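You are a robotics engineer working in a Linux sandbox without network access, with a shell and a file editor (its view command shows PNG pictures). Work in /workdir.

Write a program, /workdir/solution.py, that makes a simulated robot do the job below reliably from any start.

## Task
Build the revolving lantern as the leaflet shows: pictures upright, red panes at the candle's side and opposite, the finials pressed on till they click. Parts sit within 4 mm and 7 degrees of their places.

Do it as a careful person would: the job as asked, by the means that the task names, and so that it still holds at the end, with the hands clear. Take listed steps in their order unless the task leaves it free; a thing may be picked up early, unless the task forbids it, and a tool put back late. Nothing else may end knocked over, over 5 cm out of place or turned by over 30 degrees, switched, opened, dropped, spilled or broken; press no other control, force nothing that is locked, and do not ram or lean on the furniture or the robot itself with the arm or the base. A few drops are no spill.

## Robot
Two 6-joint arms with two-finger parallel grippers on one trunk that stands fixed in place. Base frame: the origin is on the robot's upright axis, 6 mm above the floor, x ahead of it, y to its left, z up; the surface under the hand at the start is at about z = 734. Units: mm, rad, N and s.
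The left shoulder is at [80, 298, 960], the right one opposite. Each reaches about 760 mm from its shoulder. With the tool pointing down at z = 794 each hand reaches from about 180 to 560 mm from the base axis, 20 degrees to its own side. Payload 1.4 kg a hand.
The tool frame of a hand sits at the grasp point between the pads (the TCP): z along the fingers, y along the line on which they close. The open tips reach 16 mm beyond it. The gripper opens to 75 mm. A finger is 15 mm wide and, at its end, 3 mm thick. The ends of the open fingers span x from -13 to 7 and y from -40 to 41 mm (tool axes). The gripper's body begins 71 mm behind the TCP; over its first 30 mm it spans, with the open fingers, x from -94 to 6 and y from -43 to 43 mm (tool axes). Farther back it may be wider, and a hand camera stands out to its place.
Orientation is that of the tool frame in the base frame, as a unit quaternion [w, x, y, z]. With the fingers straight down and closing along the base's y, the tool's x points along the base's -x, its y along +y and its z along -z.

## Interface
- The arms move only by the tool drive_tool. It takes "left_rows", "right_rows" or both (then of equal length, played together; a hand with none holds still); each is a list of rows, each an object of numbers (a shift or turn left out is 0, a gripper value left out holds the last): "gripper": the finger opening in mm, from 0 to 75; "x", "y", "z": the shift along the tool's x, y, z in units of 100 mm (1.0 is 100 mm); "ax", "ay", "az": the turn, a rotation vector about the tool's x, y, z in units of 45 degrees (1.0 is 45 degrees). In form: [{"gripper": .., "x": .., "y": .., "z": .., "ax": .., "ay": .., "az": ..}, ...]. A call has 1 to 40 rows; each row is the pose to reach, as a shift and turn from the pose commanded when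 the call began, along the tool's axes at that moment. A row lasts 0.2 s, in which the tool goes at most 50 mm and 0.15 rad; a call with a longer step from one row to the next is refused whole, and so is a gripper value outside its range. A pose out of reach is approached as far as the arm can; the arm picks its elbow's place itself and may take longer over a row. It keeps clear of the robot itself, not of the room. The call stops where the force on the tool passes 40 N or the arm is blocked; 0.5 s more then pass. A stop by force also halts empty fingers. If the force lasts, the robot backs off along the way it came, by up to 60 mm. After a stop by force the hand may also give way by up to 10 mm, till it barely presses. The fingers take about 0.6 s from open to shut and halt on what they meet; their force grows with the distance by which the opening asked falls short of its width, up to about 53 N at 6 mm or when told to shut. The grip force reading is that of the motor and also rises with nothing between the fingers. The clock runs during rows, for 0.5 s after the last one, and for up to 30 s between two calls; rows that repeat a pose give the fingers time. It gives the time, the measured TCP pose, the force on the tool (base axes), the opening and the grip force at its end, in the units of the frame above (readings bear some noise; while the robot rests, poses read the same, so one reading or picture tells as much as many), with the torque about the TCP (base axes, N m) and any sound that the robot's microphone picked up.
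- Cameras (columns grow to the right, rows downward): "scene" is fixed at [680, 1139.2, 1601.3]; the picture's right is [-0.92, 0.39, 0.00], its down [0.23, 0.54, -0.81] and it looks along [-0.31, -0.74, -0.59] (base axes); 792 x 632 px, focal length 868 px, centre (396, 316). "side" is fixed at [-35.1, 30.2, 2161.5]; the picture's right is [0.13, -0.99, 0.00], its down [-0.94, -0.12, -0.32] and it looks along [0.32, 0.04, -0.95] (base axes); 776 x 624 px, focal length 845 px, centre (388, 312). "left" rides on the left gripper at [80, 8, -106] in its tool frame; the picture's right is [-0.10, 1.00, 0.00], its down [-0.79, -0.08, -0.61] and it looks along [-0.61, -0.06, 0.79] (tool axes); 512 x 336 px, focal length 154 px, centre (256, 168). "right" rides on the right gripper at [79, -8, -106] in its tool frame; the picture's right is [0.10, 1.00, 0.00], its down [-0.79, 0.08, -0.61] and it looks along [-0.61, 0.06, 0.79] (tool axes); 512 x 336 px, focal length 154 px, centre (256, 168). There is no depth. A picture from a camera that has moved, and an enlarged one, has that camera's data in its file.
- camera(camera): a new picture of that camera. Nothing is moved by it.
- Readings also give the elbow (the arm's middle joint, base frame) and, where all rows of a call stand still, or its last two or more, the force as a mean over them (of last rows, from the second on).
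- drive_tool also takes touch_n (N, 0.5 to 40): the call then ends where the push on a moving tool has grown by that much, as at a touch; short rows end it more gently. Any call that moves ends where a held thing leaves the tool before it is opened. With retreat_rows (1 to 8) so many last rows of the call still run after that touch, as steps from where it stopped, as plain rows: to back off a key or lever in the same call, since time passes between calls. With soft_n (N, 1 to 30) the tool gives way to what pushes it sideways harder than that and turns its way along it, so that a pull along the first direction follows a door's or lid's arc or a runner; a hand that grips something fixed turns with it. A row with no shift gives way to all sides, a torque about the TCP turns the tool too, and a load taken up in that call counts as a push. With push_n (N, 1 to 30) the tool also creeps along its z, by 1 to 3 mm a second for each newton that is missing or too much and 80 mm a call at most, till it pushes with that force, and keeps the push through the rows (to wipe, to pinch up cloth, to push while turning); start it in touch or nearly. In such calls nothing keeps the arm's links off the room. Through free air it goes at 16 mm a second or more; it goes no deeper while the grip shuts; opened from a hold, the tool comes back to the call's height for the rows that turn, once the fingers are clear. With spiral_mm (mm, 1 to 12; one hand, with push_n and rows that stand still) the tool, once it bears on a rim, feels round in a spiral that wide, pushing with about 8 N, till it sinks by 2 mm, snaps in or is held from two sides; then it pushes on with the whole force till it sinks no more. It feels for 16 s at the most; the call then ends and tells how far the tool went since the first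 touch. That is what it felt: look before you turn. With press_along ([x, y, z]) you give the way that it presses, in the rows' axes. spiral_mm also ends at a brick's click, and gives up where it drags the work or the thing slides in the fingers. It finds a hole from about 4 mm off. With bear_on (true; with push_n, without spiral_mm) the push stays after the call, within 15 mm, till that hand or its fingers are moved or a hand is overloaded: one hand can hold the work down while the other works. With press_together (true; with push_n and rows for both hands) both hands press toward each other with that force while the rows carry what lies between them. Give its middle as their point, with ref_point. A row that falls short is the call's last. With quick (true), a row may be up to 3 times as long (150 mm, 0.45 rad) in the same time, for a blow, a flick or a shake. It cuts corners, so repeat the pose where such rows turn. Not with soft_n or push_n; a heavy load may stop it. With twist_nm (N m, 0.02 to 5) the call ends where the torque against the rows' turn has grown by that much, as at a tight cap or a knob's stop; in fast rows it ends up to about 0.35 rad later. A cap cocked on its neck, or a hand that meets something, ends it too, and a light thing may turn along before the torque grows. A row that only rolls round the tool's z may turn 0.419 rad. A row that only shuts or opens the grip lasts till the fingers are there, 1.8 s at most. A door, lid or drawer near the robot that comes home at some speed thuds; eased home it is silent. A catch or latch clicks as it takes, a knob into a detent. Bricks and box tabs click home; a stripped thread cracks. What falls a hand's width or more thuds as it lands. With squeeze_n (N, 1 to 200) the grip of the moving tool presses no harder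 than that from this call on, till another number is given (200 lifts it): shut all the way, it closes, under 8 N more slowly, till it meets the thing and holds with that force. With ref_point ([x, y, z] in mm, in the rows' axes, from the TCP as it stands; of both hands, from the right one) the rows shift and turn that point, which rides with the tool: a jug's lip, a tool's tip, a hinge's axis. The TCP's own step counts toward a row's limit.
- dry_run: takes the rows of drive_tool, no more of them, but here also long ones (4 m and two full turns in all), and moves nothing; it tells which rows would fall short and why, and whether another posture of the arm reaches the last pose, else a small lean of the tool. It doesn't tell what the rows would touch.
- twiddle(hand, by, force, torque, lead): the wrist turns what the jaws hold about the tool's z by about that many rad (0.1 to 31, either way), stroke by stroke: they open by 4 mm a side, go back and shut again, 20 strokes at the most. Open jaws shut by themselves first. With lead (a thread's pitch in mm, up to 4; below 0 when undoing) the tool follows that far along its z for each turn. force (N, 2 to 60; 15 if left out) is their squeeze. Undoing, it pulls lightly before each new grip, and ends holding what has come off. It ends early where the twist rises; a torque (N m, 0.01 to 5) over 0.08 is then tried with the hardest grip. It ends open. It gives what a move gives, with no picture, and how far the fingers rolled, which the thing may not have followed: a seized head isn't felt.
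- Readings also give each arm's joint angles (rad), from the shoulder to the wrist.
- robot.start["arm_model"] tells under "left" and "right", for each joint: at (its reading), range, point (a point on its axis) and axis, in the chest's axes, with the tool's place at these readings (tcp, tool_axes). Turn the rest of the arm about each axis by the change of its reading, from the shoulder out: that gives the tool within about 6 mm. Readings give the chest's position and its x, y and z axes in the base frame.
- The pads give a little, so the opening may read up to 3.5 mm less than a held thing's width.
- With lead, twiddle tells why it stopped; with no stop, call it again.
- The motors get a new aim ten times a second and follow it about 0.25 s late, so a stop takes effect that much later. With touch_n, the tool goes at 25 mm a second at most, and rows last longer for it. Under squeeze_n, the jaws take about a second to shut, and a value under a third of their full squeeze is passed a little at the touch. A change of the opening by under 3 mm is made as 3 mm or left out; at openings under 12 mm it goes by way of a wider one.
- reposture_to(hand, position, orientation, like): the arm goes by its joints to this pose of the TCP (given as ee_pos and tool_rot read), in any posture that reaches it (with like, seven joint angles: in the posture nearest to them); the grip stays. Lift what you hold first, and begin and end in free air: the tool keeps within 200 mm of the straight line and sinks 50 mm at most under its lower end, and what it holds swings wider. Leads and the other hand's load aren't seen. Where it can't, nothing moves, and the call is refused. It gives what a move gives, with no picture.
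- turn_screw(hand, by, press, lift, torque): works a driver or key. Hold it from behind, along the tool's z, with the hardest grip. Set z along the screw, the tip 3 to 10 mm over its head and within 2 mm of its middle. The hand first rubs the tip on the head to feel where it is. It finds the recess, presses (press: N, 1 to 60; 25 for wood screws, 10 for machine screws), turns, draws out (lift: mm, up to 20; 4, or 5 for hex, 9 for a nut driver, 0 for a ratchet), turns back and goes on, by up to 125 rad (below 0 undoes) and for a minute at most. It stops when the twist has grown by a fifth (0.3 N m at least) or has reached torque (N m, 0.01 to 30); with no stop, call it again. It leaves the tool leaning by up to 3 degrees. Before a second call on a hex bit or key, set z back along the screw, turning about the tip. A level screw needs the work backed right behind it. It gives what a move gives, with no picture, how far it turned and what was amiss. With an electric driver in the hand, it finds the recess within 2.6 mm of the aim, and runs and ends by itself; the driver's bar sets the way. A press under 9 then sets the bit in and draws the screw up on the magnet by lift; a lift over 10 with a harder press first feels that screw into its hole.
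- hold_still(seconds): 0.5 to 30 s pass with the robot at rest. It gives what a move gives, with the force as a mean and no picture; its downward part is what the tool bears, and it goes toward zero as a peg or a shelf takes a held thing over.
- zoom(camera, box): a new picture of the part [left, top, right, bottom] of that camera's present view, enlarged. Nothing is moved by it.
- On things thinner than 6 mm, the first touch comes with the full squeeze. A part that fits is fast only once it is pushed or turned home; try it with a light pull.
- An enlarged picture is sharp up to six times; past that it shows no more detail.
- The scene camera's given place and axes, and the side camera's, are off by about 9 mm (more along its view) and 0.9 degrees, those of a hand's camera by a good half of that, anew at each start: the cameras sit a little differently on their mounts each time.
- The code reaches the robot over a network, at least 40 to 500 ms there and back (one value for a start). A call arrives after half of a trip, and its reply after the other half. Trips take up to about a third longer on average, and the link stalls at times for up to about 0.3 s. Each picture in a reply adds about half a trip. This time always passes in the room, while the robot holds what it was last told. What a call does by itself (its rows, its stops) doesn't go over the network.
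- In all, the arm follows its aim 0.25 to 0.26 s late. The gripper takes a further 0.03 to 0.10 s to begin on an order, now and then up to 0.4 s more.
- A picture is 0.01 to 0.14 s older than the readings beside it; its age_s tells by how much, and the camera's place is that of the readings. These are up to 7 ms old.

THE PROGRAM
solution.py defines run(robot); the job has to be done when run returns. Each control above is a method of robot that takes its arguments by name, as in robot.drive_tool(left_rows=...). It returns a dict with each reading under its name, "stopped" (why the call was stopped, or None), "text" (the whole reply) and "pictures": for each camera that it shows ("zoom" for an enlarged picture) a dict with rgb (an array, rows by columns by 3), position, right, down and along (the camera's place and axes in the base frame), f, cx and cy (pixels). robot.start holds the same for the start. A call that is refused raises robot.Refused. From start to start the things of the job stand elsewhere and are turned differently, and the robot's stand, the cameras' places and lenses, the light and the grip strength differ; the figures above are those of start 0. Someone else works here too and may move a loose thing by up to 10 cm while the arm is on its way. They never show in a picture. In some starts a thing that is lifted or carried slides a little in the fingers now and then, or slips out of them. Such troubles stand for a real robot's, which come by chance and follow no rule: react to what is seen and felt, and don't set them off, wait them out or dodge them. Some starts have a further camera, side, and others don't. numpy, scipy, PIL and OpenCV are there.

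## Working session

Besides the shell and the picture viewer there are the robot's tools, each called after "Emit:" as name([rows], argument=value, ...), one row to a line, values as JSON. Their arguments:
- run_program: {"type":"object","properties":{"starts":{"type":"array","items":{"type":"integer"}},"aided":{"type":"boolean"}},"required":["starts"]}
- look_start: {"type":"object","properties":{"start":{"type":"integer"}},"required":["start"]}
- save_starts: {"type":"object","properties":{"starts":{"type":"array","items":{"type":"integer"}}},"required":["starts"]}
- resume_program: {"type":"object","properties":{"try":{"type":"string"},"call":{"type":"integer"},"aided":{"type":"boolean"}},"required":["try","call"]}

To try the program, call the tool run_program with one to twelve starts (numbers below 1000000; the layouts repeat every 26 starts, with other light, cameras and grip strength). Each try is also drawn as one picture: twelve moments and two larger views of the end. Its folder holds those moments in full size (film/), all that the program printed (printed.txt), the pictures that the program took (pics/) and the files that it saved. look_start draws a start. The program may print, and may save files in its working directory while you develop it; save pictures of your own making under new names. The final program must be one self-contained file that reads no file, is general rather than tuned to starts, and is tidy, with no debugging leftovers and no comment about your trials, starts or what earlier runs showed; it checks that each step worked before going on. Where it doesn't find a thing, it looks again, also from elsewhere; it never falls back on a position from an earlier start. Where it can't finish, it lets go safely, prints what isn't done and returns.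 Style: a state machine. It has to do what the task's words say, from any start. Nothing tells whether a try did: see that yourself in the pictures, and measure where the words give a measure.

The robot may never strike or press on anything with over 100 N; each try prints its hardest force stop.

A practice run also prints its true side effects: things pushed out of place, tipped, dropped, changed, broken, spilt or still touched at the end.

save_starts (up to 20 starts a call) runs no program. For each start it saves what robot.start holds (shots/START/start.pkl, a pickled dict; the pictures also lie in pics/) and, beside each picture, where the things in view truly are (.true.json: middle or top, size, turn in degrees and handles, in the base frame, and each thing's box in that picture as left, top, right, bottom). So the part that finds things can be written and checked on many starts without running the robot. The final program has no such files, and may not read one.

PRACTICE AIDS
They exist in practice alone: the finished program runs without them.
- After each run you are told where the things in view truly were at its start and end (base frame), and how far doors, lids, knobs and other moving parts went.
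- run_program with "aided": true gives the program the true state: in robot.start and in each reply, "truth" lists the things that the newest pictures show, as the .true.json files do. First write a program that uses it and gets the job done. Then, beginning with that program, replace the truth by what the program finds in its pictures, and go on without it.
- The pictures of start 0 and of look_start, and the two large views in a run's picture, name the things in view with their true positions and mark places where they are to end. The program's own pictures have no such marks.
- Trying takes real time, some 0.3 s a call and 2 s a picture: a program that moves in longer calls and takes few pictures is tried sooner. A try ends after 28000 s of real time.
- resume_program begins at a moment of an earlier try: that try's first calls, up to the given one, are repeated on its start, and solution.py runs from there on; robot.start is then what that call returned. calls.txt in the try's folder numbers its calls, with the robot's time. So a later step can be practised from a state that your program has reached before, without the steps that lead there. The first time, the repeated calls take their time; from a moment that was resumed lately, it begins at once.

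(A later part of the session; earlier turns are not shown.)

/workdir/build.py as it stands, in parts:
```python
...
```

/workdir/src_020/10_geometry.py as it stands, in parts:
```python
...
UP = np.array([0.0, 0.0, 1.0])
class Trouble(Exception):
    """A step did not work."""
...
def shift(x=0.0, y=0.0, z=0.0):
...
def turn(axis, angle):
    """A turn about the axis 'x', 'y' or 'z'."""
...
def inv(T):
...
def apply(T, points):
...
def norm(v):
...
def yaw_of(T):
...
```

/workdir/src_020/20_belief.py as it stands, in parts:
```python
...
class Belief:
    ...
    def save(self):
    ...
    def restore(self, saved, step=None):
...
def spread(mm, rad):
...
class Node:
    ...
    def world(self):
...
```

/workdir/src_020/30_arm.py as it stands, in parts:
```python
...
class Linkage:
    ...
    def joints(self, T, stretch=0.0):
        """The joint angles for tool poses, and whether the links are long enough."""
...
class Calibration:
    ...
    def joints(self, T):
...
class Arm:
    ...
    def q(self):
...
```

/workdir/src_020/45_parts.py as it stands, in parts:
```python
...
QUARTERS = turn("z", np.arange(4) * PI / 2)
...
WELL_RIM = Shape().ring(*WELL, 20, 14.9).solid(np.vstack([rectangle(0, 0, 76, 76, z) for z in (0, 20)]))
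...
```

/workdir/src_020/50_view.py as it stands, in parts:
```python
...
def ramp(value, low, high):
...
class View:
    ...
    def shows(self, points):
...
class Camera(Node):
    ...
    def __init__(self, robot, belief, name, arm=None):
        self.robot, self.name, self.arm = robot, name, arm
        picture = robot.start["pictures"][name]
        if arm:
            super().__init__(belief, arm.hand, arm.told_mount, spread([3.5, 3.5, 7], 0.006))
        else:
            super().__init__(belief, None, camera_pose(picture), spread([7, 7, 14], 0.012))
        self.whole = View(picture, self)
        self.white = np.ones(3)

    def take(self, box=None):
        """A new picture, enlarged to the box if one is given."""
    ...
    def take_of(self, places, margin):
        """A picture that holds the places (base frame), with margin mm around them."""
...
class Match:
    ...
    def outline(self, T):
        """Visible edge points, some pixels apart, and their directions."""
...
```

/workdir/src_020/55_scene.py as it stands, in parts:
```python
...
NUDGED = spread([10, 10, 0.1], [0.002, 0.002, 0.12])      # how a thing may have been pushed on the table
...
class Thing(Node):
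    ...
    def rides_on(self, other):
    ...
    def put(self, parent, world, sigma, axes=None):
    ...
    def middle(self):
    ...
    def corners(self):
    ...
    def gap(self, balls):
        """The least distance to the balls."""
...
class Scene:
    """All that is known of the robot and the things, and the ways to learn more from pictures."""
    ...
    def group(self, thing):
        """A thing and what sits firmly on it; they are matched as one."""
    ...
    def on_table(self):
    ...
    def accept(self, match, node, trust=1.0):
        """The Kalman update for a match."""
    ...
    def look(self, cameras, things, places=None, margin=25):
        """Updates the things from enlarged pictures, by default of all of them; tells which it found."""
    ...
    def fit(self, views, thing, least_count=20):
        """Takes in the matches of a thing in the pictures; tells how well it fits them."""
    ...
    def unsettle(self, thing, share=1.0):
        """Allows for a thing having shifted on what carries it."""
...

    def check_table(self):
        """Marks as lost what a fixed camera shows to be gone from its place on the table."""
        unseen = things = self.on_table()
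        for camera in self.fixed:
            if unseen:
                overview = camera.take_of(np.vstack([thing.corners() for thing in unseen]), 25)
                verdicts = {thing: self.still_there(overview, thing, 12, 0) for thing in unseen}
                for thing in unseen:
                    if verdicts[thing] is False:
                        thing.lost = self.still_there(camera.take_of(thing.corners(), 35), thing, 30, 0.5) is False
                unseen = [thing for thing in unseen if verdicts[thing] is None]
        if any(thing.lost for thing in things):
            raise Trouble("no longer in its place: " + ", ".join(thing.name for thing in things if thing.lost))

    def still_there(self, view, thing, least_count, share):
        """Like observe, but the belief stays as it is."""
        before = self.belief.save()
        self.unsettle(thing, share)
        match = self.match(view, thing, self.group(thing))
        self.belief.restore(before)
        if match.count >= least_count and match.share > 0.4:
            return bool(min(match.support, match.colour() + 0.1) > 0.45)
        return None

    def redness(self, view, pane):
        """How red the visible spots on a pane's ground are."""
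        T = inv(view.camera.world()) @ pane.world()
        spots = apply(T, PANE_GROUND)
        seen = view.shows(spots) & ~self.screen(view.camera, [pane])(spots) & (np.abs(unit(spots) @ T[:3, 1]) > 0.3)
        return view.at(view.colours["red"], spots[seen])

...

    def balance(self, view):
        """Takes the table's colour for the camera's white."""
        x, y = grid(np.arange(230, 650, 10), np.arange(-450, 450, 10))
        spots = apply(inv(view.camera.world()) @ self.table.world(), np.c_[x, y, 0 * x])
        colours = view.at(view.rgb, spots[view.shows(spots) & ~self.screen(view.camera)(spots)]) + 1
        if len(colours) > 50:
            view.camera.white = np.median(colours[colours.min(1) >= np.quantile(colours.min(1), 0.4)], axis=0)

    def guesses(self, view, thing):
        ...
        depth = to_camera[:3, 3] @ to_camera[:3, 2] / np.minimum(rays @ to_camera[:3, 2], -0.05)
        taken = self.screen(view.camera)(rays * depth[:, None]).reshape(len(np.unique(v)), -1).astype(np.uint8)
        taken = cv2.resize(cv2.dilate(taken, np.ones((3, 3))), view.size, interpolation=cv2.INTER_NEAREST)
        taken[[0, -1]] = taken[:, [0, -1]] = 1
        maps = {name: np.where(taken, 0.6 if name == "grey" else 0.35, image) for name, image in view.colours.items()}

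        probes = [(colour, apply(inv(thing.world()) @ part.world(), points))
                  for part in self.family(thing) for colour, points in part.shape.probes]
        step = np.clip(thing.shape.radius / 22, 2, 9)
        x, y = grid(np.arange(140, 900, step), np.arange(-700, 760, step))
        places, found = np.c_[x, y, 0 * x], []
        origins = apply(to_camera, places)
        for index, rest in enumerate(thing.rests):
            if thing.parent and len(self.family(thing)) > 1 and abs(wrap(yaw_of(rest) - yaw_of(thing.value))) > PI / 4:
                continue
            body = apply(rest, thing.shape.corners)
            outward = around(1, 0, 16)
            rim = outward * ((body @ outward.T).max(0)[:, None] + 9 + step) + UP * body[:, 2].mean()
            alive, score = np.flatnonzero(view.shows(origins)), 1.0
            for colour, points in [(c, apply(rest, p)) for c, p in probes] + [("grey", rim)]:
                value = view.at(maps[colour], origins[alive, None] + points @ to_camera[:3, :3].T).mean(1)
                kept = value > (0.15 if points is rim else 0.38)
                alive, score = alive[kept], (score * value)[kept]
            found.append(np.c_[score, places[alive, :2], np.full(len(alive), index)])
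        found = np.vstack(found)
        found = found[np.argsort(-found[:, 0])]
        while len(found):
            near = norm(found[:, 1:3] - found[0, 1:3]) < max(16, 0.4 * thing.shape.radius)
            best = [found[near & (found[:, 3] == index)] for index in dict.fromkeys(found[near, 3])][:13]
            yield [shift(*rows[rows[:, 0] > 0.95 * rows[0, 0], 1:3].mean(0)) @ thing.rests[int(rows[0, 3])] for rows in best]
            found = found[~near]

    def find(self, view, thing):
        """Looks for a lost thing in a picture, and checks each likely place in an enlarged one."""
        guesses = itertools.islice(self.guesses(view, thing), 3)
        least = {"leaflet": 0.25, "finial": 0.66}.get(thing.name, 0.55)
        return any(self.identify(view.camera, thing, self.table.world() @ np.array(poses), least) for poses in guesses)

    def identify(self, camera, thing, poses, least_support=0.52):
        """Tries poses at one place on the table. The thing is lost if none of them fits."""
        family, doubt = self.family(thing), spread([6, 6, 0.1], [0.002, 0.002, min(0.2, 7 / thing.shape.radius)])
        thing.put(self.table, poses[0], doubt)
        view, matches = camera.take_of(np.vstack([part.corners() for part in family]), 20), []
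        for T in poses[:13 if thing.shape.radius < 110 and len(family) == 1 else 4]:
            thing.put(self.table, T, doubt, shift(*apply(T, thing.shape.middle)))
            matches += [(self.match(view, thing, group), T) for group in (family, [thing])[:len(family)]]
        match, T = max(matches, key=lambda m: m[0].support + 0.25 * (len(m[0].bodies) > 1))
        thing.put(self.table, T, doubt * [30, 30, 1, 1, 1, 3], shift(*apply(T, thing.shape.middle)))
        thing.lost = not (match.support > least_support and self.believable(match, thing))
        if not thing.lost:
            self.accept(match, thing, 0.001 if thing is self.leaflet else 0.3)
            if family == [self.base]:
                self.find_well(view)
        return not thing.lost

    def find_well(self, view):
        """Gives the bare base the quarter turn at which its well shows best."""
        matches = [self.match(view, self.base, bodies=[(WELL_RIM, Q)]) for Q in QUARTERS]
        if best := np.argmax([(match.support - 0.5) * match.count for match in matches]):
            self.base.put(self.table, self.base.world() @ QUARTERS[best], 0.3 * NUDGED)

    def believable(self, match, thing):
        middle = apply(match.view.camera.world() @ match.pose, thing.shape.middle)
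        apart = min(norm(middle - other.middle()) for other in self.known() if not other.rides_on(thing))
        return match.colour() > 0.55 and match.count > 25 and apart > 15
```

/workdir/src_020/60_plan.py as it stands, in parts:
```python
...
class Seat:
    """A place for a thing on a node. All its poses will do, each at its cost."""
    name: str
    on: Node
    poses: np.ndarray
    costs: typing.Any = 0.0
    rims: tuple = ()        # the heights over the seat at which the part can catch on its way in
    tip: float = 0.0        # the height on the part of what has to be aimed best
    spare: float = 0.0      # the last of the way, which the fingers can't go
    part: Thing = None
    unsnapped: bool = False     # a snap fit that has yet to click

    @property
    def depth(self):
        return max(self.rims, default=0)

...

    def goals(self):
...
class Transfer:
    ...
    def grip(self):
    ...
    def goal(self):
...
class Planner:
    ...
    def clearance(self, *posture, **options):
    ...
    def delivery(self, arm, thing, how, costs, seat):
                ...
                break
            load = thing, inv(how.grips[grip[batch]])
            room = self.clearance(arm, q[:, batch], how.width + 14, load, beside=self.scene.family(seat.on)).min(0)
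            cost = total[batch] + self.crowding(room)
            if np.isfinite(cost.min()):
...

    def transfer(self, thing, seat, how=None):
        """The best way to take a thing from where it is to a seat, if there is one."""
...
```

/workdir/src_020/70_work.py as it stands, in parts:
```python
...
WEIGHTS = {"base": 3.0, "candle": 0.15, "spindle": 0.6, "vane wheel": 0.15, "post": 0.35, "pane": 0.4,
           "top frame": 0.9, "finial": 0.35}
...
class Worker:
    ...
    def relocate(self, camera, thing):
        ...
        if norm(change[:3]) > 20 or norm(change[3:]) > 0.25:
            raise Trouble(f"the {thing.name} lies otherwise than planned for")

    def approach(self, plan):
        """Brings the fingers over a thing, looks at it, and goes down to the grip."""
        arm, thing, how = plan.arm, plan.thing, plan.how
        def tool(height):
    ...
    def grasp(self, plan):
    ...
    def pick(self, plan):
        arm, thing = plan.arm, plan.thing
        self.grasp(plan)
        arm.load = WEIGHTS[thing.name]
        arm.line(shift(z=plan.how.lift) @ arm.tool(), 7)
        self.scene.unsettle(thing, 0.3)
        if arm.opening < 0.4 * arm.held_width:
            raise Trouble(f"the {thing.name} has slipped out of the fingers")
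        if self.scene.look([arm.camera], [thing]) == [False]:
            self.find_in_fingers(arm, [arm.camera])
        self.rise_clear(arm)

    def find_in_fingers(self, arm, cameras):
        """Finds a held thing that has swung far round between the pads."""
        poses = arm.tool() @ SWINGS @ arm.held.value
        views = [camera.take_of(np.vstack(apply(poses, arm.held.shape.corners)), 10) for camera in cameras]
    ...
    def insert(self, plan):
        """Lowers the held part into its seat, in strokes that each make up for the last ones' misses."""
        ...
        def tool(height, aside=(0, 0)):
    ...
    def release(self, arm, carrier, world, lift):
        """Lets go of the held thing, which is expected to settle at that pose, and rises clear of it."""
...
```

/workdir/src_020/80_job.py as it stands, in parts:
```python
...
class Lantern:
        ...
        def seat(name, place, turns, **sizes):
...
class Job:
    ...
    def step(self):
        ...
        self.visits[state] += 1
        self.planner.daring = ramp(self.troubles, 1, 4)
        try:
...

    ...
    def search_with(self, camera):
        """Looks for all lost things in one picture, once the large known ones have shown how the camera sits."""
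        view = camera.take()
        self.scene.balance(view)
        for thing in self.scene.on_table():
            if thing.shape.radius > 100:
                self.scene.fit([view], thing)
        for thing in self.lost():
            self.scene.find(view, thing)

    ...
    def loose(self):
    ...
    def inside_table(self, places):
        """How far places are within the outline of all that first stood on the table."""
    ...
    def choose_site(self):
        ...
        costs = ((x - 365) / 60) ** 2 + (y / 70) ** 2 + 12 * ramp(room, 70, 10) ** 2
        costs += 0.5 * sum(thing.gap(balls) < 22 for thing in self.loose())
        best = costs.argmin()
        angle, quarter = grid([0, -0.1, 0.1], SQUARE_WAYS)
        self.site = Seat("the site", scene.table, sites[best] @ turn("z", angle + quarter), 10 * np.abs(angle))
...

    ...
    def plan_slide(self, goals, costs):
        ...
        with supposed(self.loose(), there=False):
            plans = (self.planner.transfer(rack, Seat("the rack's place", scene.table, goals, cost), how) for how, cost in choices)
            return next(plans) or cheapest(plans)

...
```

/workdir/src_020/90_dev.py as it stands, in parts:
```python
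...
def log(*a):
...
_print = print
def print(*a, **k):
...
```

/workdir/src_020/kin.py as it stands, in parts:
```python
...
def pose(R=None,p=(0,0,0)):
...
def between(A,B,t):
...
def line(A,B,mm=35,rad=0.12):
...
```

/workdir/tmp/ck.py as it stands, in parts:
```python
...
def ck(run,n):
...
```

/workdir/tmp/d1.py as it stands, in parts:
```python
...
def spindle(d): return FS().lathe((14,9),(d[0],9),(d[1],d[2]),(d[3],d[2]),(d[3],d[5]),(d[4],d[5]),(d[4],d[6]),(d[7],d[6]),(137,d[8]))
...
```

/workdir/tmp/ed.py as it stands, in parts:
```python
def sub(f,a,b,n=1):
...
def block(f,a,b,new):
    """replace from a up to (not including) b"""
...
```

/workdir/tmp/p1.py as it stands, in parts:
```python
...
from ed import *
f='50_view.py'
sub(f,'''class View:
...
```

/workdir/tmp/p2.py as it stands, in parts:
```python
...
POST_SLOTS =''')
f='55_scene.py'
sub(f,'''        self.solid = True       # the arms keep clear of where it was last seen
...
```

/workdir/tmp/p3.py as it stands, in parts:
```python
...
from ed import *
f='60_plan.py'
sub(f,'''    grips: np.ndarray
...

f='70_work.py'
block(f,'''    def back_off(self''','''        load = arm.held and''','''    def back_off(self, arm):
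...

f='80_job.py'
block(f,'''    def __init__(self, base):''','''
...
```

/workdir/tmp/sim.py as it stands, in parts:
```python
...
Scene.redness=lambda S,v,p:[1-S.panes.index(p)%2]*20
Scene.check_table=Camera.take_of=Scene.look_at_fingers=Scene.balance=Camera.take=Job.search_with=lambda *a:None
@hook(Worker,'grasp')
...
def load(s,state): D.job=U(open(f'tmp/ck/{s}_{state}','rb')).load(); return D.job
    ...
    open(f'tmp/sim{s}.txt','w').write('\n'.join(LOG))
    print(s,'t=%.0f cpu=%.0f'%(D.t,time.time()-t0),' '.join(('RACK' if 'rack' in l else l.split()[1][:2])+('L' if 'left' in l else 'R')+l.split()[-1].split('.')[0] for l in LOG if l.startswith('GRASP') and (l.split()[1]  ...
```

View /workdir/tmp/a.png

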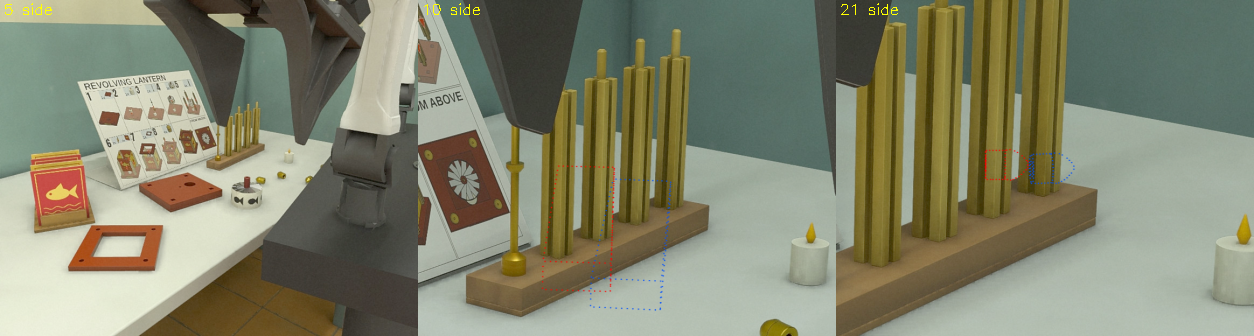

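```bash
cd /workdir && cat > tmp/e1.py <<'E'
import sys; sys.path.insert(0,'tmp')
from ed import *
# 1 alarms
block('55_scene.py','    def check_table(self):','    def still_there(','''    def check_table(self):
        """Marks as lost what a fixed camera shows to be gone from its place on the table."""
        unseen = things = self.on_table()
        for camera in self.fixed:
            if unseen:
                overview = camera.take_of(np.vstack([thing.corners() for thing in unseen]), 25)
                unseen = [thing for thing in unseen if not self.check_place(overview, thing)]
        if any(thing.lost for thing in things):
            raise Trouble("no longer in its place: " + ", ".join(thing.name for thing in things if thing.lost))

    def check_place(self, view, thing):
        """Whether a picture settles if a thing is in its place. It doesn't where its camera has missed things twice."""
        camera = view.camera
        if sum(norm(place - thing.middle()) < 8 for place in camera.misses) >= 2:
            return False
        there = self.still_there(view, thing, 12, 0)
        if there is False:
            there = self.still_there(camera.take_of(thing.corners(), 35), thing, 30, 0.5)
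        if there is False:
            thing.lost = True
            camera.misses.append(thing.middle())
        return there is not None

''')
sub('50_view.py','''        self.white = np.ones(3)
''','''        self.white = np.ones(3)
        self.misses = []        # the places where it has not found what was believed to be there
''')
# 2, 5 identify
block('55_scene.py','    def find(self, view, thing):','    def believable(','''    def find(self, view, thing):
        """Looks for a lost thing where it last was and at the likely places in a picture, in enlarged ones."""
        guesses = list(itertools.islice(self.guesses(view, thing), 3))
        if thing.parent is self.table and view.shows(apply(inv(view.camera.world()), thing.middle())):
            guesses.append([thing.value])
        least = {"leaflet": 0.25, "finial": 0.66}.get(thing.name, 0.55)
        return any(self.identify(view.camera, thing, self.table.world() @ np.array(poses), least) for poses in guesses)

    def identify(self, camera, thing, poses, least_support=0.52):
        """Tries poses at one place on the table. The thing is lost if none of them fits."""
        family, doubt = self.family(thing), spread([6, 6, 0.1], [0.002, 0.002, min(0.2, 7 / thing.shape.radius)])
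        carrier, before = thing.parent, self.belief.save()
        thing.put(self.table, poses[0], doubt)
        view, matches = camera.take_of(np.vstack([part.corners() for part in family]), 20), []
        for T in poses[:13 if thing.shape.radius < 110 and len(family) == 1 else 4]:
            thing.put(self.table, T, doubt, shift(*apply(T, thing.shape.middle)))
            matches += [(self.match(view, thing, group), T) for group in (family, [thing])[:len(family)]]
        match, T = max(matches, key=lambda m: m[0].support + 0.25 * (len(m[0].bodies) > 1))
        thing.put(self.table, T, doubt * [30, 30, 1, 1, 1, 3], shift(*apply(T, thing.shape.middle)))
        if match.support > least_support and self.believable(match, thing):
            self.accept(match, thing, 0.001 if thing is self.leaflet else 0.3)
            self.turn_right_way(view, thing)
        else:
            thing.parent, thing.lost = carrier, True
            self.belief.restore(before)
        return not thing.lost

    def turn_right_way(self, view, thing):
        """Only its well tells the bare base's sides apart, and only the spindle the post rack's ends."""
        if self.family(thing) == [self.base]:
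            turns, marks = QUARTERS, [(WELL_RIM, pose())]
        elif thing is self.post_rack and self.spindle.rides_on(thing):
            turns, marks = QUARTERS[::2], [(part.shape, part.value) for part in (self.spindle, self.posts[-1])]
        else:
            return
        scores = [sum((match.support - 0.5) * match.count
                      for match in (self.match(view, thing, self.family(thing), [(shape, Q @ X)]) for shape, X in marks))
                  for Q in turns]
        if best := np.argmax(scores):
            thing.put(self.table, thing.world() @ turns[best], 0.3 * NUDGED)

''')
sub('55_scene.py','''                kept = value > (0.15 if points is rim else 0.38)
''','''                value = np.maximum(value, 0.4 * (crowded and np.ndim(score)))
                kept = value > (0.15 if points is rim else 0.38)
''')
sub('55_scene.py','''        step = np.clip(thing.shape.radius / 22, 2, 9)
''','''        crowded = thing is self.base and len(self.family(thing)) > 1        # its parts may hide one another
        step = np.clip(thing.shape.radius / 22, 2, 9)
''')
# 4 align
sub('55_scene.py','''    def balance(self, view):''','''    def align(self, camera):
        """Large things in their known places tell how a camera sits."""
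        for thing in self.on_table():
            if thing.shape.radius > 100 and camera.whole.shows(apply(inv(camera.world()), thing.middle())):
                match = self.match(camera.take_of(thing.corners(), 50), thing, self.group(thing))
                if match.support > 0.75 and match.count > 100 and match.surprise < 25:
                    self.accept(match, thing, 0.3)

    def balance(self, view):''')
sub('80_job.py','''        """Looks for all lost things in one picture, once the large known ones have shown how the camera sits."""
        view = camera.take()
        self.scene.balance(view)
        for thing in self.scene.on_table():
            if thing.shape.radius > 100:
                self.scene.fit([view], thing)
''','''        """Looks for all lost things in one picture."""
        view = camera.take()
        self.scene.balance(view)
        self.scene.align(camera)
''')
# 3 site
sub('80_job.py','''        costs += 0.5 * sum(thing.gap(balls) < 22 for thing in self.loose())
''','''        costs += 0.5 * sum(thing.gap(balls) < 22 for thing in self.loose())
        costs += 6 * ramp(self.inside_table(balls).min(1), -5, -70) ** 2
''')
sub('80_job.py','ramp(self.troubles, 1, 4)','ramp(self.troubles, 0.5, 3)')
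# 6 slide
sub('60_plan.py','''    part: Thing = None
''','''    sliding: bool = False   # the thing is slid there in a straight line
    part: Thing = None
''')
sub('60_plan.py','''            load = thing, inv(how.grips[grip[batch]])
            room = self.clearance(arm, q[:, batch], how.width + 14, load, beside=self.scene.family(seat.on)).min(0)
''','''            load, postures = (thing, inv(how.grips[grip[batch]])), q[:, batch]
            if seat.sliding:
                ways = np.stack([between(thing.world(), T, np.linspace(0.1, 0.9, 7)) for T in seat.goals()[goal[batch]]], 1)
                postures = np.concatenate([postures, arm.joints(ways @ how.grips[grip[batch]])[0]])
            room = self.clearance(arm, postures, how.width + 14, load, beside=self.scene.family(seat.on)).min(0)
''')
sub('80_job.py','''            plans = (self.planner.transfer(rack, Seat("the rack's place", scene.table, goals, cost), how) for how, cost in choices)
''','''            plans = (self.planner.transfer(rack, Seat("the rack's place", scene.table, goals, cost, sliding=True), how)
                     for how, cost in choices)
''')
# 7 panes
sub('70_work.py','''            raise Trouble(f"the {thing.name} lies otherwise than planned for")
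''','''            raise Trouble(f"the {thing.name} lies otherwise than planned for")
        if thing.parent is scene.pane_rack:     # the jaws are to set it upright, since a leaning pane jams in its slot
            thing.value = shift(*apply(thing.value, 11 * UP) - 11 * UP) @ turn("z", yaw_of(thing.value))
''')
sub('70_work.py','''        arm, thing = plan.arm, plan.thing
        self.grasp(plan)
        arm.load = WEIGHTS[thing.name]
''','''        """Takes a thing and lifts it. If its rack comes along, it is put down again."""
        scene, arm, thing = self.scene, plan.arm, plan.thing
        carrier, place = thing.parent, thing.value
        self.grasp(plan)
        arm.load, start = WEIGHTS[thing.name], arm.tool()
''')
sub('70_work.py','''        self.scene.unsettle(thing, 0.3)
        if arm.opening < 0.4 * arm.held_width:
            raise Trouble(f"the {thing.name} has slipped out of the fingers")
        if self.scene.look([arm.camera], [thing]) == [False]:
''','''        scene.unsettle(thing, 0.3)
        if arm.opening < 0.4 * arm.held_width:
            raise Trouble(f"the {thing.name} has slipped out of the fingers")
        if carrier is not scene.table and scene.has_risen(arm.camera, carrier, arm.tool() @ inv(start)):
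            arm.line(start, 5)
            self.release(arm, carrier, carrier.world() @ place, plan.how.lift)
            scene.unsettle(carrier, 0.5)
            raise Trouble(f"the {carrier.name} hangs on the {thing.name}")
        if scene.look([arm.camera], [thing]) == [False]:
''')
sub('55_scene.py','''    def redness(self''','''    def has_risen(self, camera, thing, motion):
        """Whether a thing fits a picture better after some motion than where it stood."""
        poses, before, supports = np.array([pose(), motion]) @ thing.world(), self.belief.save(), []
        view = camera.take_of(np.vstack(apply(poses, thing.shape.corners)), 10)
        for T in poses:
            thing.put(self.table, T, spread(3, 0.03))
            supports.append(self.match(view, thing, self.group(thing)).support)
            self.belief.restore(before)
        return supports[1] > max(supports[0] + 0.1, 0.5)

    def redness(self''')
E
python3 tmp/e1.py && ./build.py dev && cat > tmp/w3.py <<'E'
exec(open('tmp/ck.py').read())
np.set_printoptions(precision=2,suppress=True,linewidth=180)
om=Scene.match
def m(S,*a):
    r=om(S,*a); print('%.0f/%d'%(100*r.support,r.count),end=' '); return r
Scene.match=m
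for run in sys.argv[1:]:
  for l in open(f'runs/{run}/log.txt'):
    if '== CARRY' in l:
        n=int(l.split()[0]); job=ck(run,n); S=job.scene; plan=job.plan
        if job.origin.on is S.table: continue
        try: v=view(S,run,n)
        except KeyError: continue
        v.camera.take_of=lambda *a:v
        print(plan.thing.name[:4],S.has_risen(v.camera,job.origin.on,shift(z=plan.how.lift)),end=' | ')
  print()
E
OMP_NUM_THREADS=1 python3 tmp/w3.py 020_start24 020_start12 020_start8
```

```text
2800 lines
94/728 27/842 spin False | 91/942 36/1274 post False | 91/532 47/581 post False | 92/177 39/529 post False | 100/109 16/222 post False | 92/775 33/975 pane False | 91/753 28/1105 pane False | 75/775 22/868 pane False | 30/543 86/697 pane True | 41/88 41/88 pane False | 13/409 13/409 pane False | 12/253 12/253 pane False | 0/0 0/0 pane False | 21/205 21/205 pane False | 0/0 0/0 pane False | 13/249 13/249 pane False | 15/193 15/193 pane False | 
91/778 33/893 spin False | 87/920 32/1321 post False | 95/407 25/654 post False | 94/338 42/598 post False | 100/120 35/229 post False | 94/732 32/1180 pane False | 96/755 30/1001 pane False | 91/617 18/856 pane False | 98/459 22/762 pane False | 
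76/1128 25/1440 spin False | 100/71 39/88 post False | 100/74 50/80 post False | 89/373 32/515 post False | 100/76 23/158 post False | 86/728 29/850 pane False | 88/746 27/862 pane False | 94/334 30/722 pane False | 86/817 21/750 pane False | 
```

```bash
cd /workdir && cat tmp/par.sh; timeout 570 bash tmp/par.sh tmp/sim.py 0 25 2>&1 | sed 's/ fi[LR][0-4]\b//g; s/ cpu=[0-9]*//' | cut -c1-200
```

```text
#!/bin/bash
# par.sh script a b : runs script on starts a..b in two halves
export OMP_NUM_THREADS=1; m=$(( ($2+$3)/2 ))
python3 $1 $(seq $2 $m) > tmp/o1.txt 2>&1 & python3 $1 $(seq $((m+1)) $3) > tmp/o2.txt 2>&1; wait; cat tmp/o1.txt tmp/o2.txt | cut -c1-230
0 t=989 fiL6 paL3 toL0 fiR8 fiR5  {'EXC Traceback (most recent call last):\n  File "solution.py", line 2173, in step\n    self.state = getattr(self, state.name.lower())()\n           
1 t=1022 fiL5 fiL5 fiL8 RACKL2 RACKL0 toL0  {'EXC Traceback (most recent call last):\n  File "solution.py", line 2173, in step\n    self.state = getattr(self, state.name.lower())()\n 
2 t=1039 fiL5 fiR7 paL3 toL1 RACKL2 RACKL0 toL0  {'EXC Traceback (most recent call last):\n  File "solution.py", line 2173, in step\n    self.state = getattr(self, state.nam
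3 t=982 fiL5 fiL7 fiR7 RACKL2 RACKL0 toL0  {'EXC Traceback (most recent call last):\n  File "solution.py", line 2173, in step\n    self.state = getattr(self, state.name.lower())()\n  
4 t=918 paL3 toL1 RACKL2 RACKL0 toL0  {'EXC Traceback (most recent call last):\n  File "solution.py", line 2173, in step\n    self.state = getattr(self, state.name.lower())()\n  
5 t=993 toL3 RACKL13 RACKL2 toL0 fiL5  {'EXC Traceback (most recent call last):\n  File "solution.py", line 2173, in step\n    self.state = getattr(self, state.name.lower())
6 t=970 fiR7 toL3 RACKL15 paL3 RACKL2 toL0  {'EXC Traceback (most recent call last):\n  File "solution.py", line 2173, in step\n    self.state = getattr(self, state.name.lower())
7 t=1017 fiL5 poL7 paL3 paL3 RACKL2 RACKL0 toL0 fiR5 fiR8  {'EXC Traceback (most recent call last):\n  File "solution.py", line 2173, in step\n    self.state = getattr(self, state.nam
8 t=976 RACKL1 RACKL0 toL0  {'EXC Traceback (most recent call last):\n  File "solution.py", line 2173, in step\n    self.state = getattr(self, state.name.lower())()\n  
9 t=962 fiL5 fiL7 vaR4 RACKL2 RACKL0 toL0  {'EXC Traceback (most recent call last):\n  File "solution.py", line 2173, in step\n    self.state = getattr(self, state.name.lower())()\n  
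10 t=942 fiL5 fiR5 paL3 RACKL1 RACKL0 toL0  {'EXC Traceback (most recent call last):\n  File "solution.py", line 2173, in step\n    self.state = getattr(self, state.name.lower())()\n 
11 t=988 fiL8 fiL7 paL3 RACKL2 RACKL0 toL0  {'EXC Traceback (most recent call last):\n  File "solution.py", line 2173, in step\n    self.state = getattr(self, state.name.lower())()\n 
12 t=875 fiR5 toL0  {'EXC Traceback (most recent call last):\n  File "solution.py", line 2173, in step\n    self.state = getattr(self, state.name.lower())()\n                 ~~~~~~~~
13 t=930 fiL6 RACKL2 RACKL0 toL0  {'EXC Traceback (most recent call last):\n  File "solution.py", line 2173, in step\n    self.state = getattr(self, state.name.lower())()\n      
14 t=967 fiL5 RACKL1 RACKL0 toL0  {'EXC Traceback (most recent call last):\n  File "solution.py", line 2173, in step\n    self.state = getattr(self, state.name.lower())()\n      
15 t=927 fiR5 paL3 RACKL1 RACKL0 toL0  {'EXC Traceback (most recent call last):\n  File "solution.py", line 2173, in step\n    self.state = getattr(self, state.name.lower())()\n 
16 t=868 toL0  {'EXC Traceback (most recent call last):\n  File "solution.py", line 2173, in step\n    self.state = getattr(self, state.name.lower())()\n                 ~~~~~~~~
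17 t=1005 toL4 RACKL25 toL5 RACKL11 toR0  {'the left arm has no free way', 'EXC Traceback (most recent call last):\n  File "solution.py", line 2173, in step\n    self.state 
18 t=885 fiL5 fiL5 poR4 toL0 FAIL {'EXC Traceback (most recent call last):\n  File "solution.py", line 2173, in step\n    self.state = getattr(self, state.name.lower())()\n                 ~~~~
19 t=986 fiR5 RACKL2 RACKL0 toL0 fiR5  {'the left arm has no free way', 'EXC Traceback (most recent call last):\n  File "solution.py", line 2173, in step\n    self.state = getatt
20 t=1019 fiL5 RACKL10 paL3 RACKL1 toL0  {'EXC Traceback (most recent call last):\n  File "solution.py", line 2173, in step\n    self.state = getattr(self, state.name.l
21 t=918 RACKL1 RACKL0 toL0 fiR6  {'EXC Traceback (most recent call last):\n  File "solution.py", line 2173, in step\n    self.state = getattr(self, state.name.lower())()\n      
22 t=913 RACKL1 RACKL0 toL0 fiL7  {'EXC Traceback (most recent call last):\n  File "solution.py", line 2173, in step\n    self.state = getattr(self, state.name.lower())()\n           
23 t=910 fiL5 poR8 RACKL3 RACKL0 toL0  {'EXC Traceback (most recent call last):\n  File "solution.py", line 2173, in step\n    self.state = getattr(self, state.name.lower())()\n      
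24 t=941 toL5 RACKL7 RACKL3 toR0  {'EXC Traceback (most recent call last):\n  File "solution.py", line 2173, in step\n    self.state = getattr(self, state.name.lower())()\n      
25 t=973 HOL0 toL4 RACKL17 paL3 RACKL4 toL0  {'the left arm has no free way', 'EXC Traceback (most recent call last):\n  File "solution.py", line 2173, in step\n    self.state = getat
```

```bash
cd /workdir && grep -h "^[A-Za-z]*Error" tmp/sim[0-9]*.txt | sort | uniq -c; sed -i 's/^Scene.check_table=Camera/Scene.has_risen=Scene.check_table=Camera/; s/set(l\[8:\] for l/set(l[8:][-60:] for l/' tmp/sim.py; OMP_NUM_THREADS=1 python3 tmp/sim.py 18; grep -h "INSERT base" tmp/sim[0-9]*.txt | sed 's/.*site//; s/lean.*//' | awk '{gsub(/[][]/," "); printf "%d,%d ", $1,$2}'
```

```text
    234 AttributeError: 'NoneType' object has no attribute 'camera'
18 t=837 cpu=46 fiL5 fiL5 poR4 toL0 fiR1 fiL0 fiL1 fiL0 fiL1 fiL0 FAIL {'no finial can be brought to peg 4'}
360,-50 390,20 340,20 360,0 360,40 330,0 360,0 360,0 350,60 400,30 390,70 350,10 360,20 330,10 360,0 370,30 400,10 360,40 400,100 350,0 360,0 380,30 360,30 410,30 320,0 360,70 
```

```bash
cd /workdir && cat tmp/q3.py | head -8; cat > tmp/q4.py <<'E'
import sys; sys.argv=sys.argv[:1]
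exec(open('tmp/sim.py').read())
for st in 'CLEAR_SITE','FINISH':
  job=load(18,st); S=job.scene
  _print([(t.name[:6],t.middle().round()[:2].tolist(),round(np.degrees(np.arctan2(*t.world()[1::-1,2])))) for t in S.on_table()], S.outline.world()[:2,3])
E
python3 tmp/q4.py; grep "GRASP\|INSERT" tmp/sim18.txt | head -8 | cut -c1-100
```

```text
import sys; A=sys.argv[1:]; sys.argv=sys.argv[:1]
exec(open('tmp/sim.py').read())
for s in map(int,A):
    job=load(s,'PULL_RACK'); S=job.scene; Pl=job.planner; arm=S.arms[0]; t=S.pane_rack; how=towing(min(S.family(t)[1:],key=lambda p:p.middle()[0]))
    q,c=Pl.strain(arm,t.world()@how.entries,how.lift); ok=np.flatnonzero(np.isfinite(c+how.costs))
    _print(s,t.middle(),'yaw',np.degrees(yaw_of(t.world())).round(),len(ok))
    names=lambda but:['table']+[x.name for x in S.things if x.solid and x not in but]
    N=['b:'+n for n in names([])]+['self']+['f:'+n for n in names([t])]+['guard']
[('base', [352.0, 212.0], 0), ('top fr', [541.0, 247.0], 0), ('post r', [644.0, -46.0], 0), ('pane r', [400.0, 474.0], 0), ('vane w', [386.0, 22.0], 0), ('finial', [450.0, 97.0], 97), ('finial', [430.0, -50.0], -151), ('finial', [458.0, 36.0], 111), ('finial', [782.0, -69.0], 142), ('candle', [499.0, -76.0], 0)] [390.  70.]
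[('base', [390.0, 70.0], 0), ('post r', [644.0, -46.0], 0), ('pane r', [400.0, 474.0], 0)] [390.  70.]
GRASP vane wheel left [386.  22. 766.] lean 30 cost 2.6
INSERT vane wheel a free spot [556. 508. 733.] lean 30 q [ 0.34  0.91  0.92  0.88 -0.33 -0.63]
GRASP finial left [450.  97. 743.] lean 8 cost 5.2
INSERT finial a free spot [471.3 370.5 742. ] lean 8 q [ 0.18  0.74  1.38  0.87 -0.05 -0.34]
GRASP finial left [458.  36. 743.] lean 16 cost 5.8
INSERT finial a free spot [555.3 418.5 742. ] lean 16 q [ 0.22  0.95  0.99  0.92 -0.08 -0.29]
GRASP base left [352. 212. 743.] lean 10 cost 0.2
INSERT base the site [390.  70. 733.] lean 10 q [-0.47  0.59  1.63  0.76 -0.08 -0.46]
```

```bash
cd /workdir && ./build.py dev
```

```text
2800 lines
```

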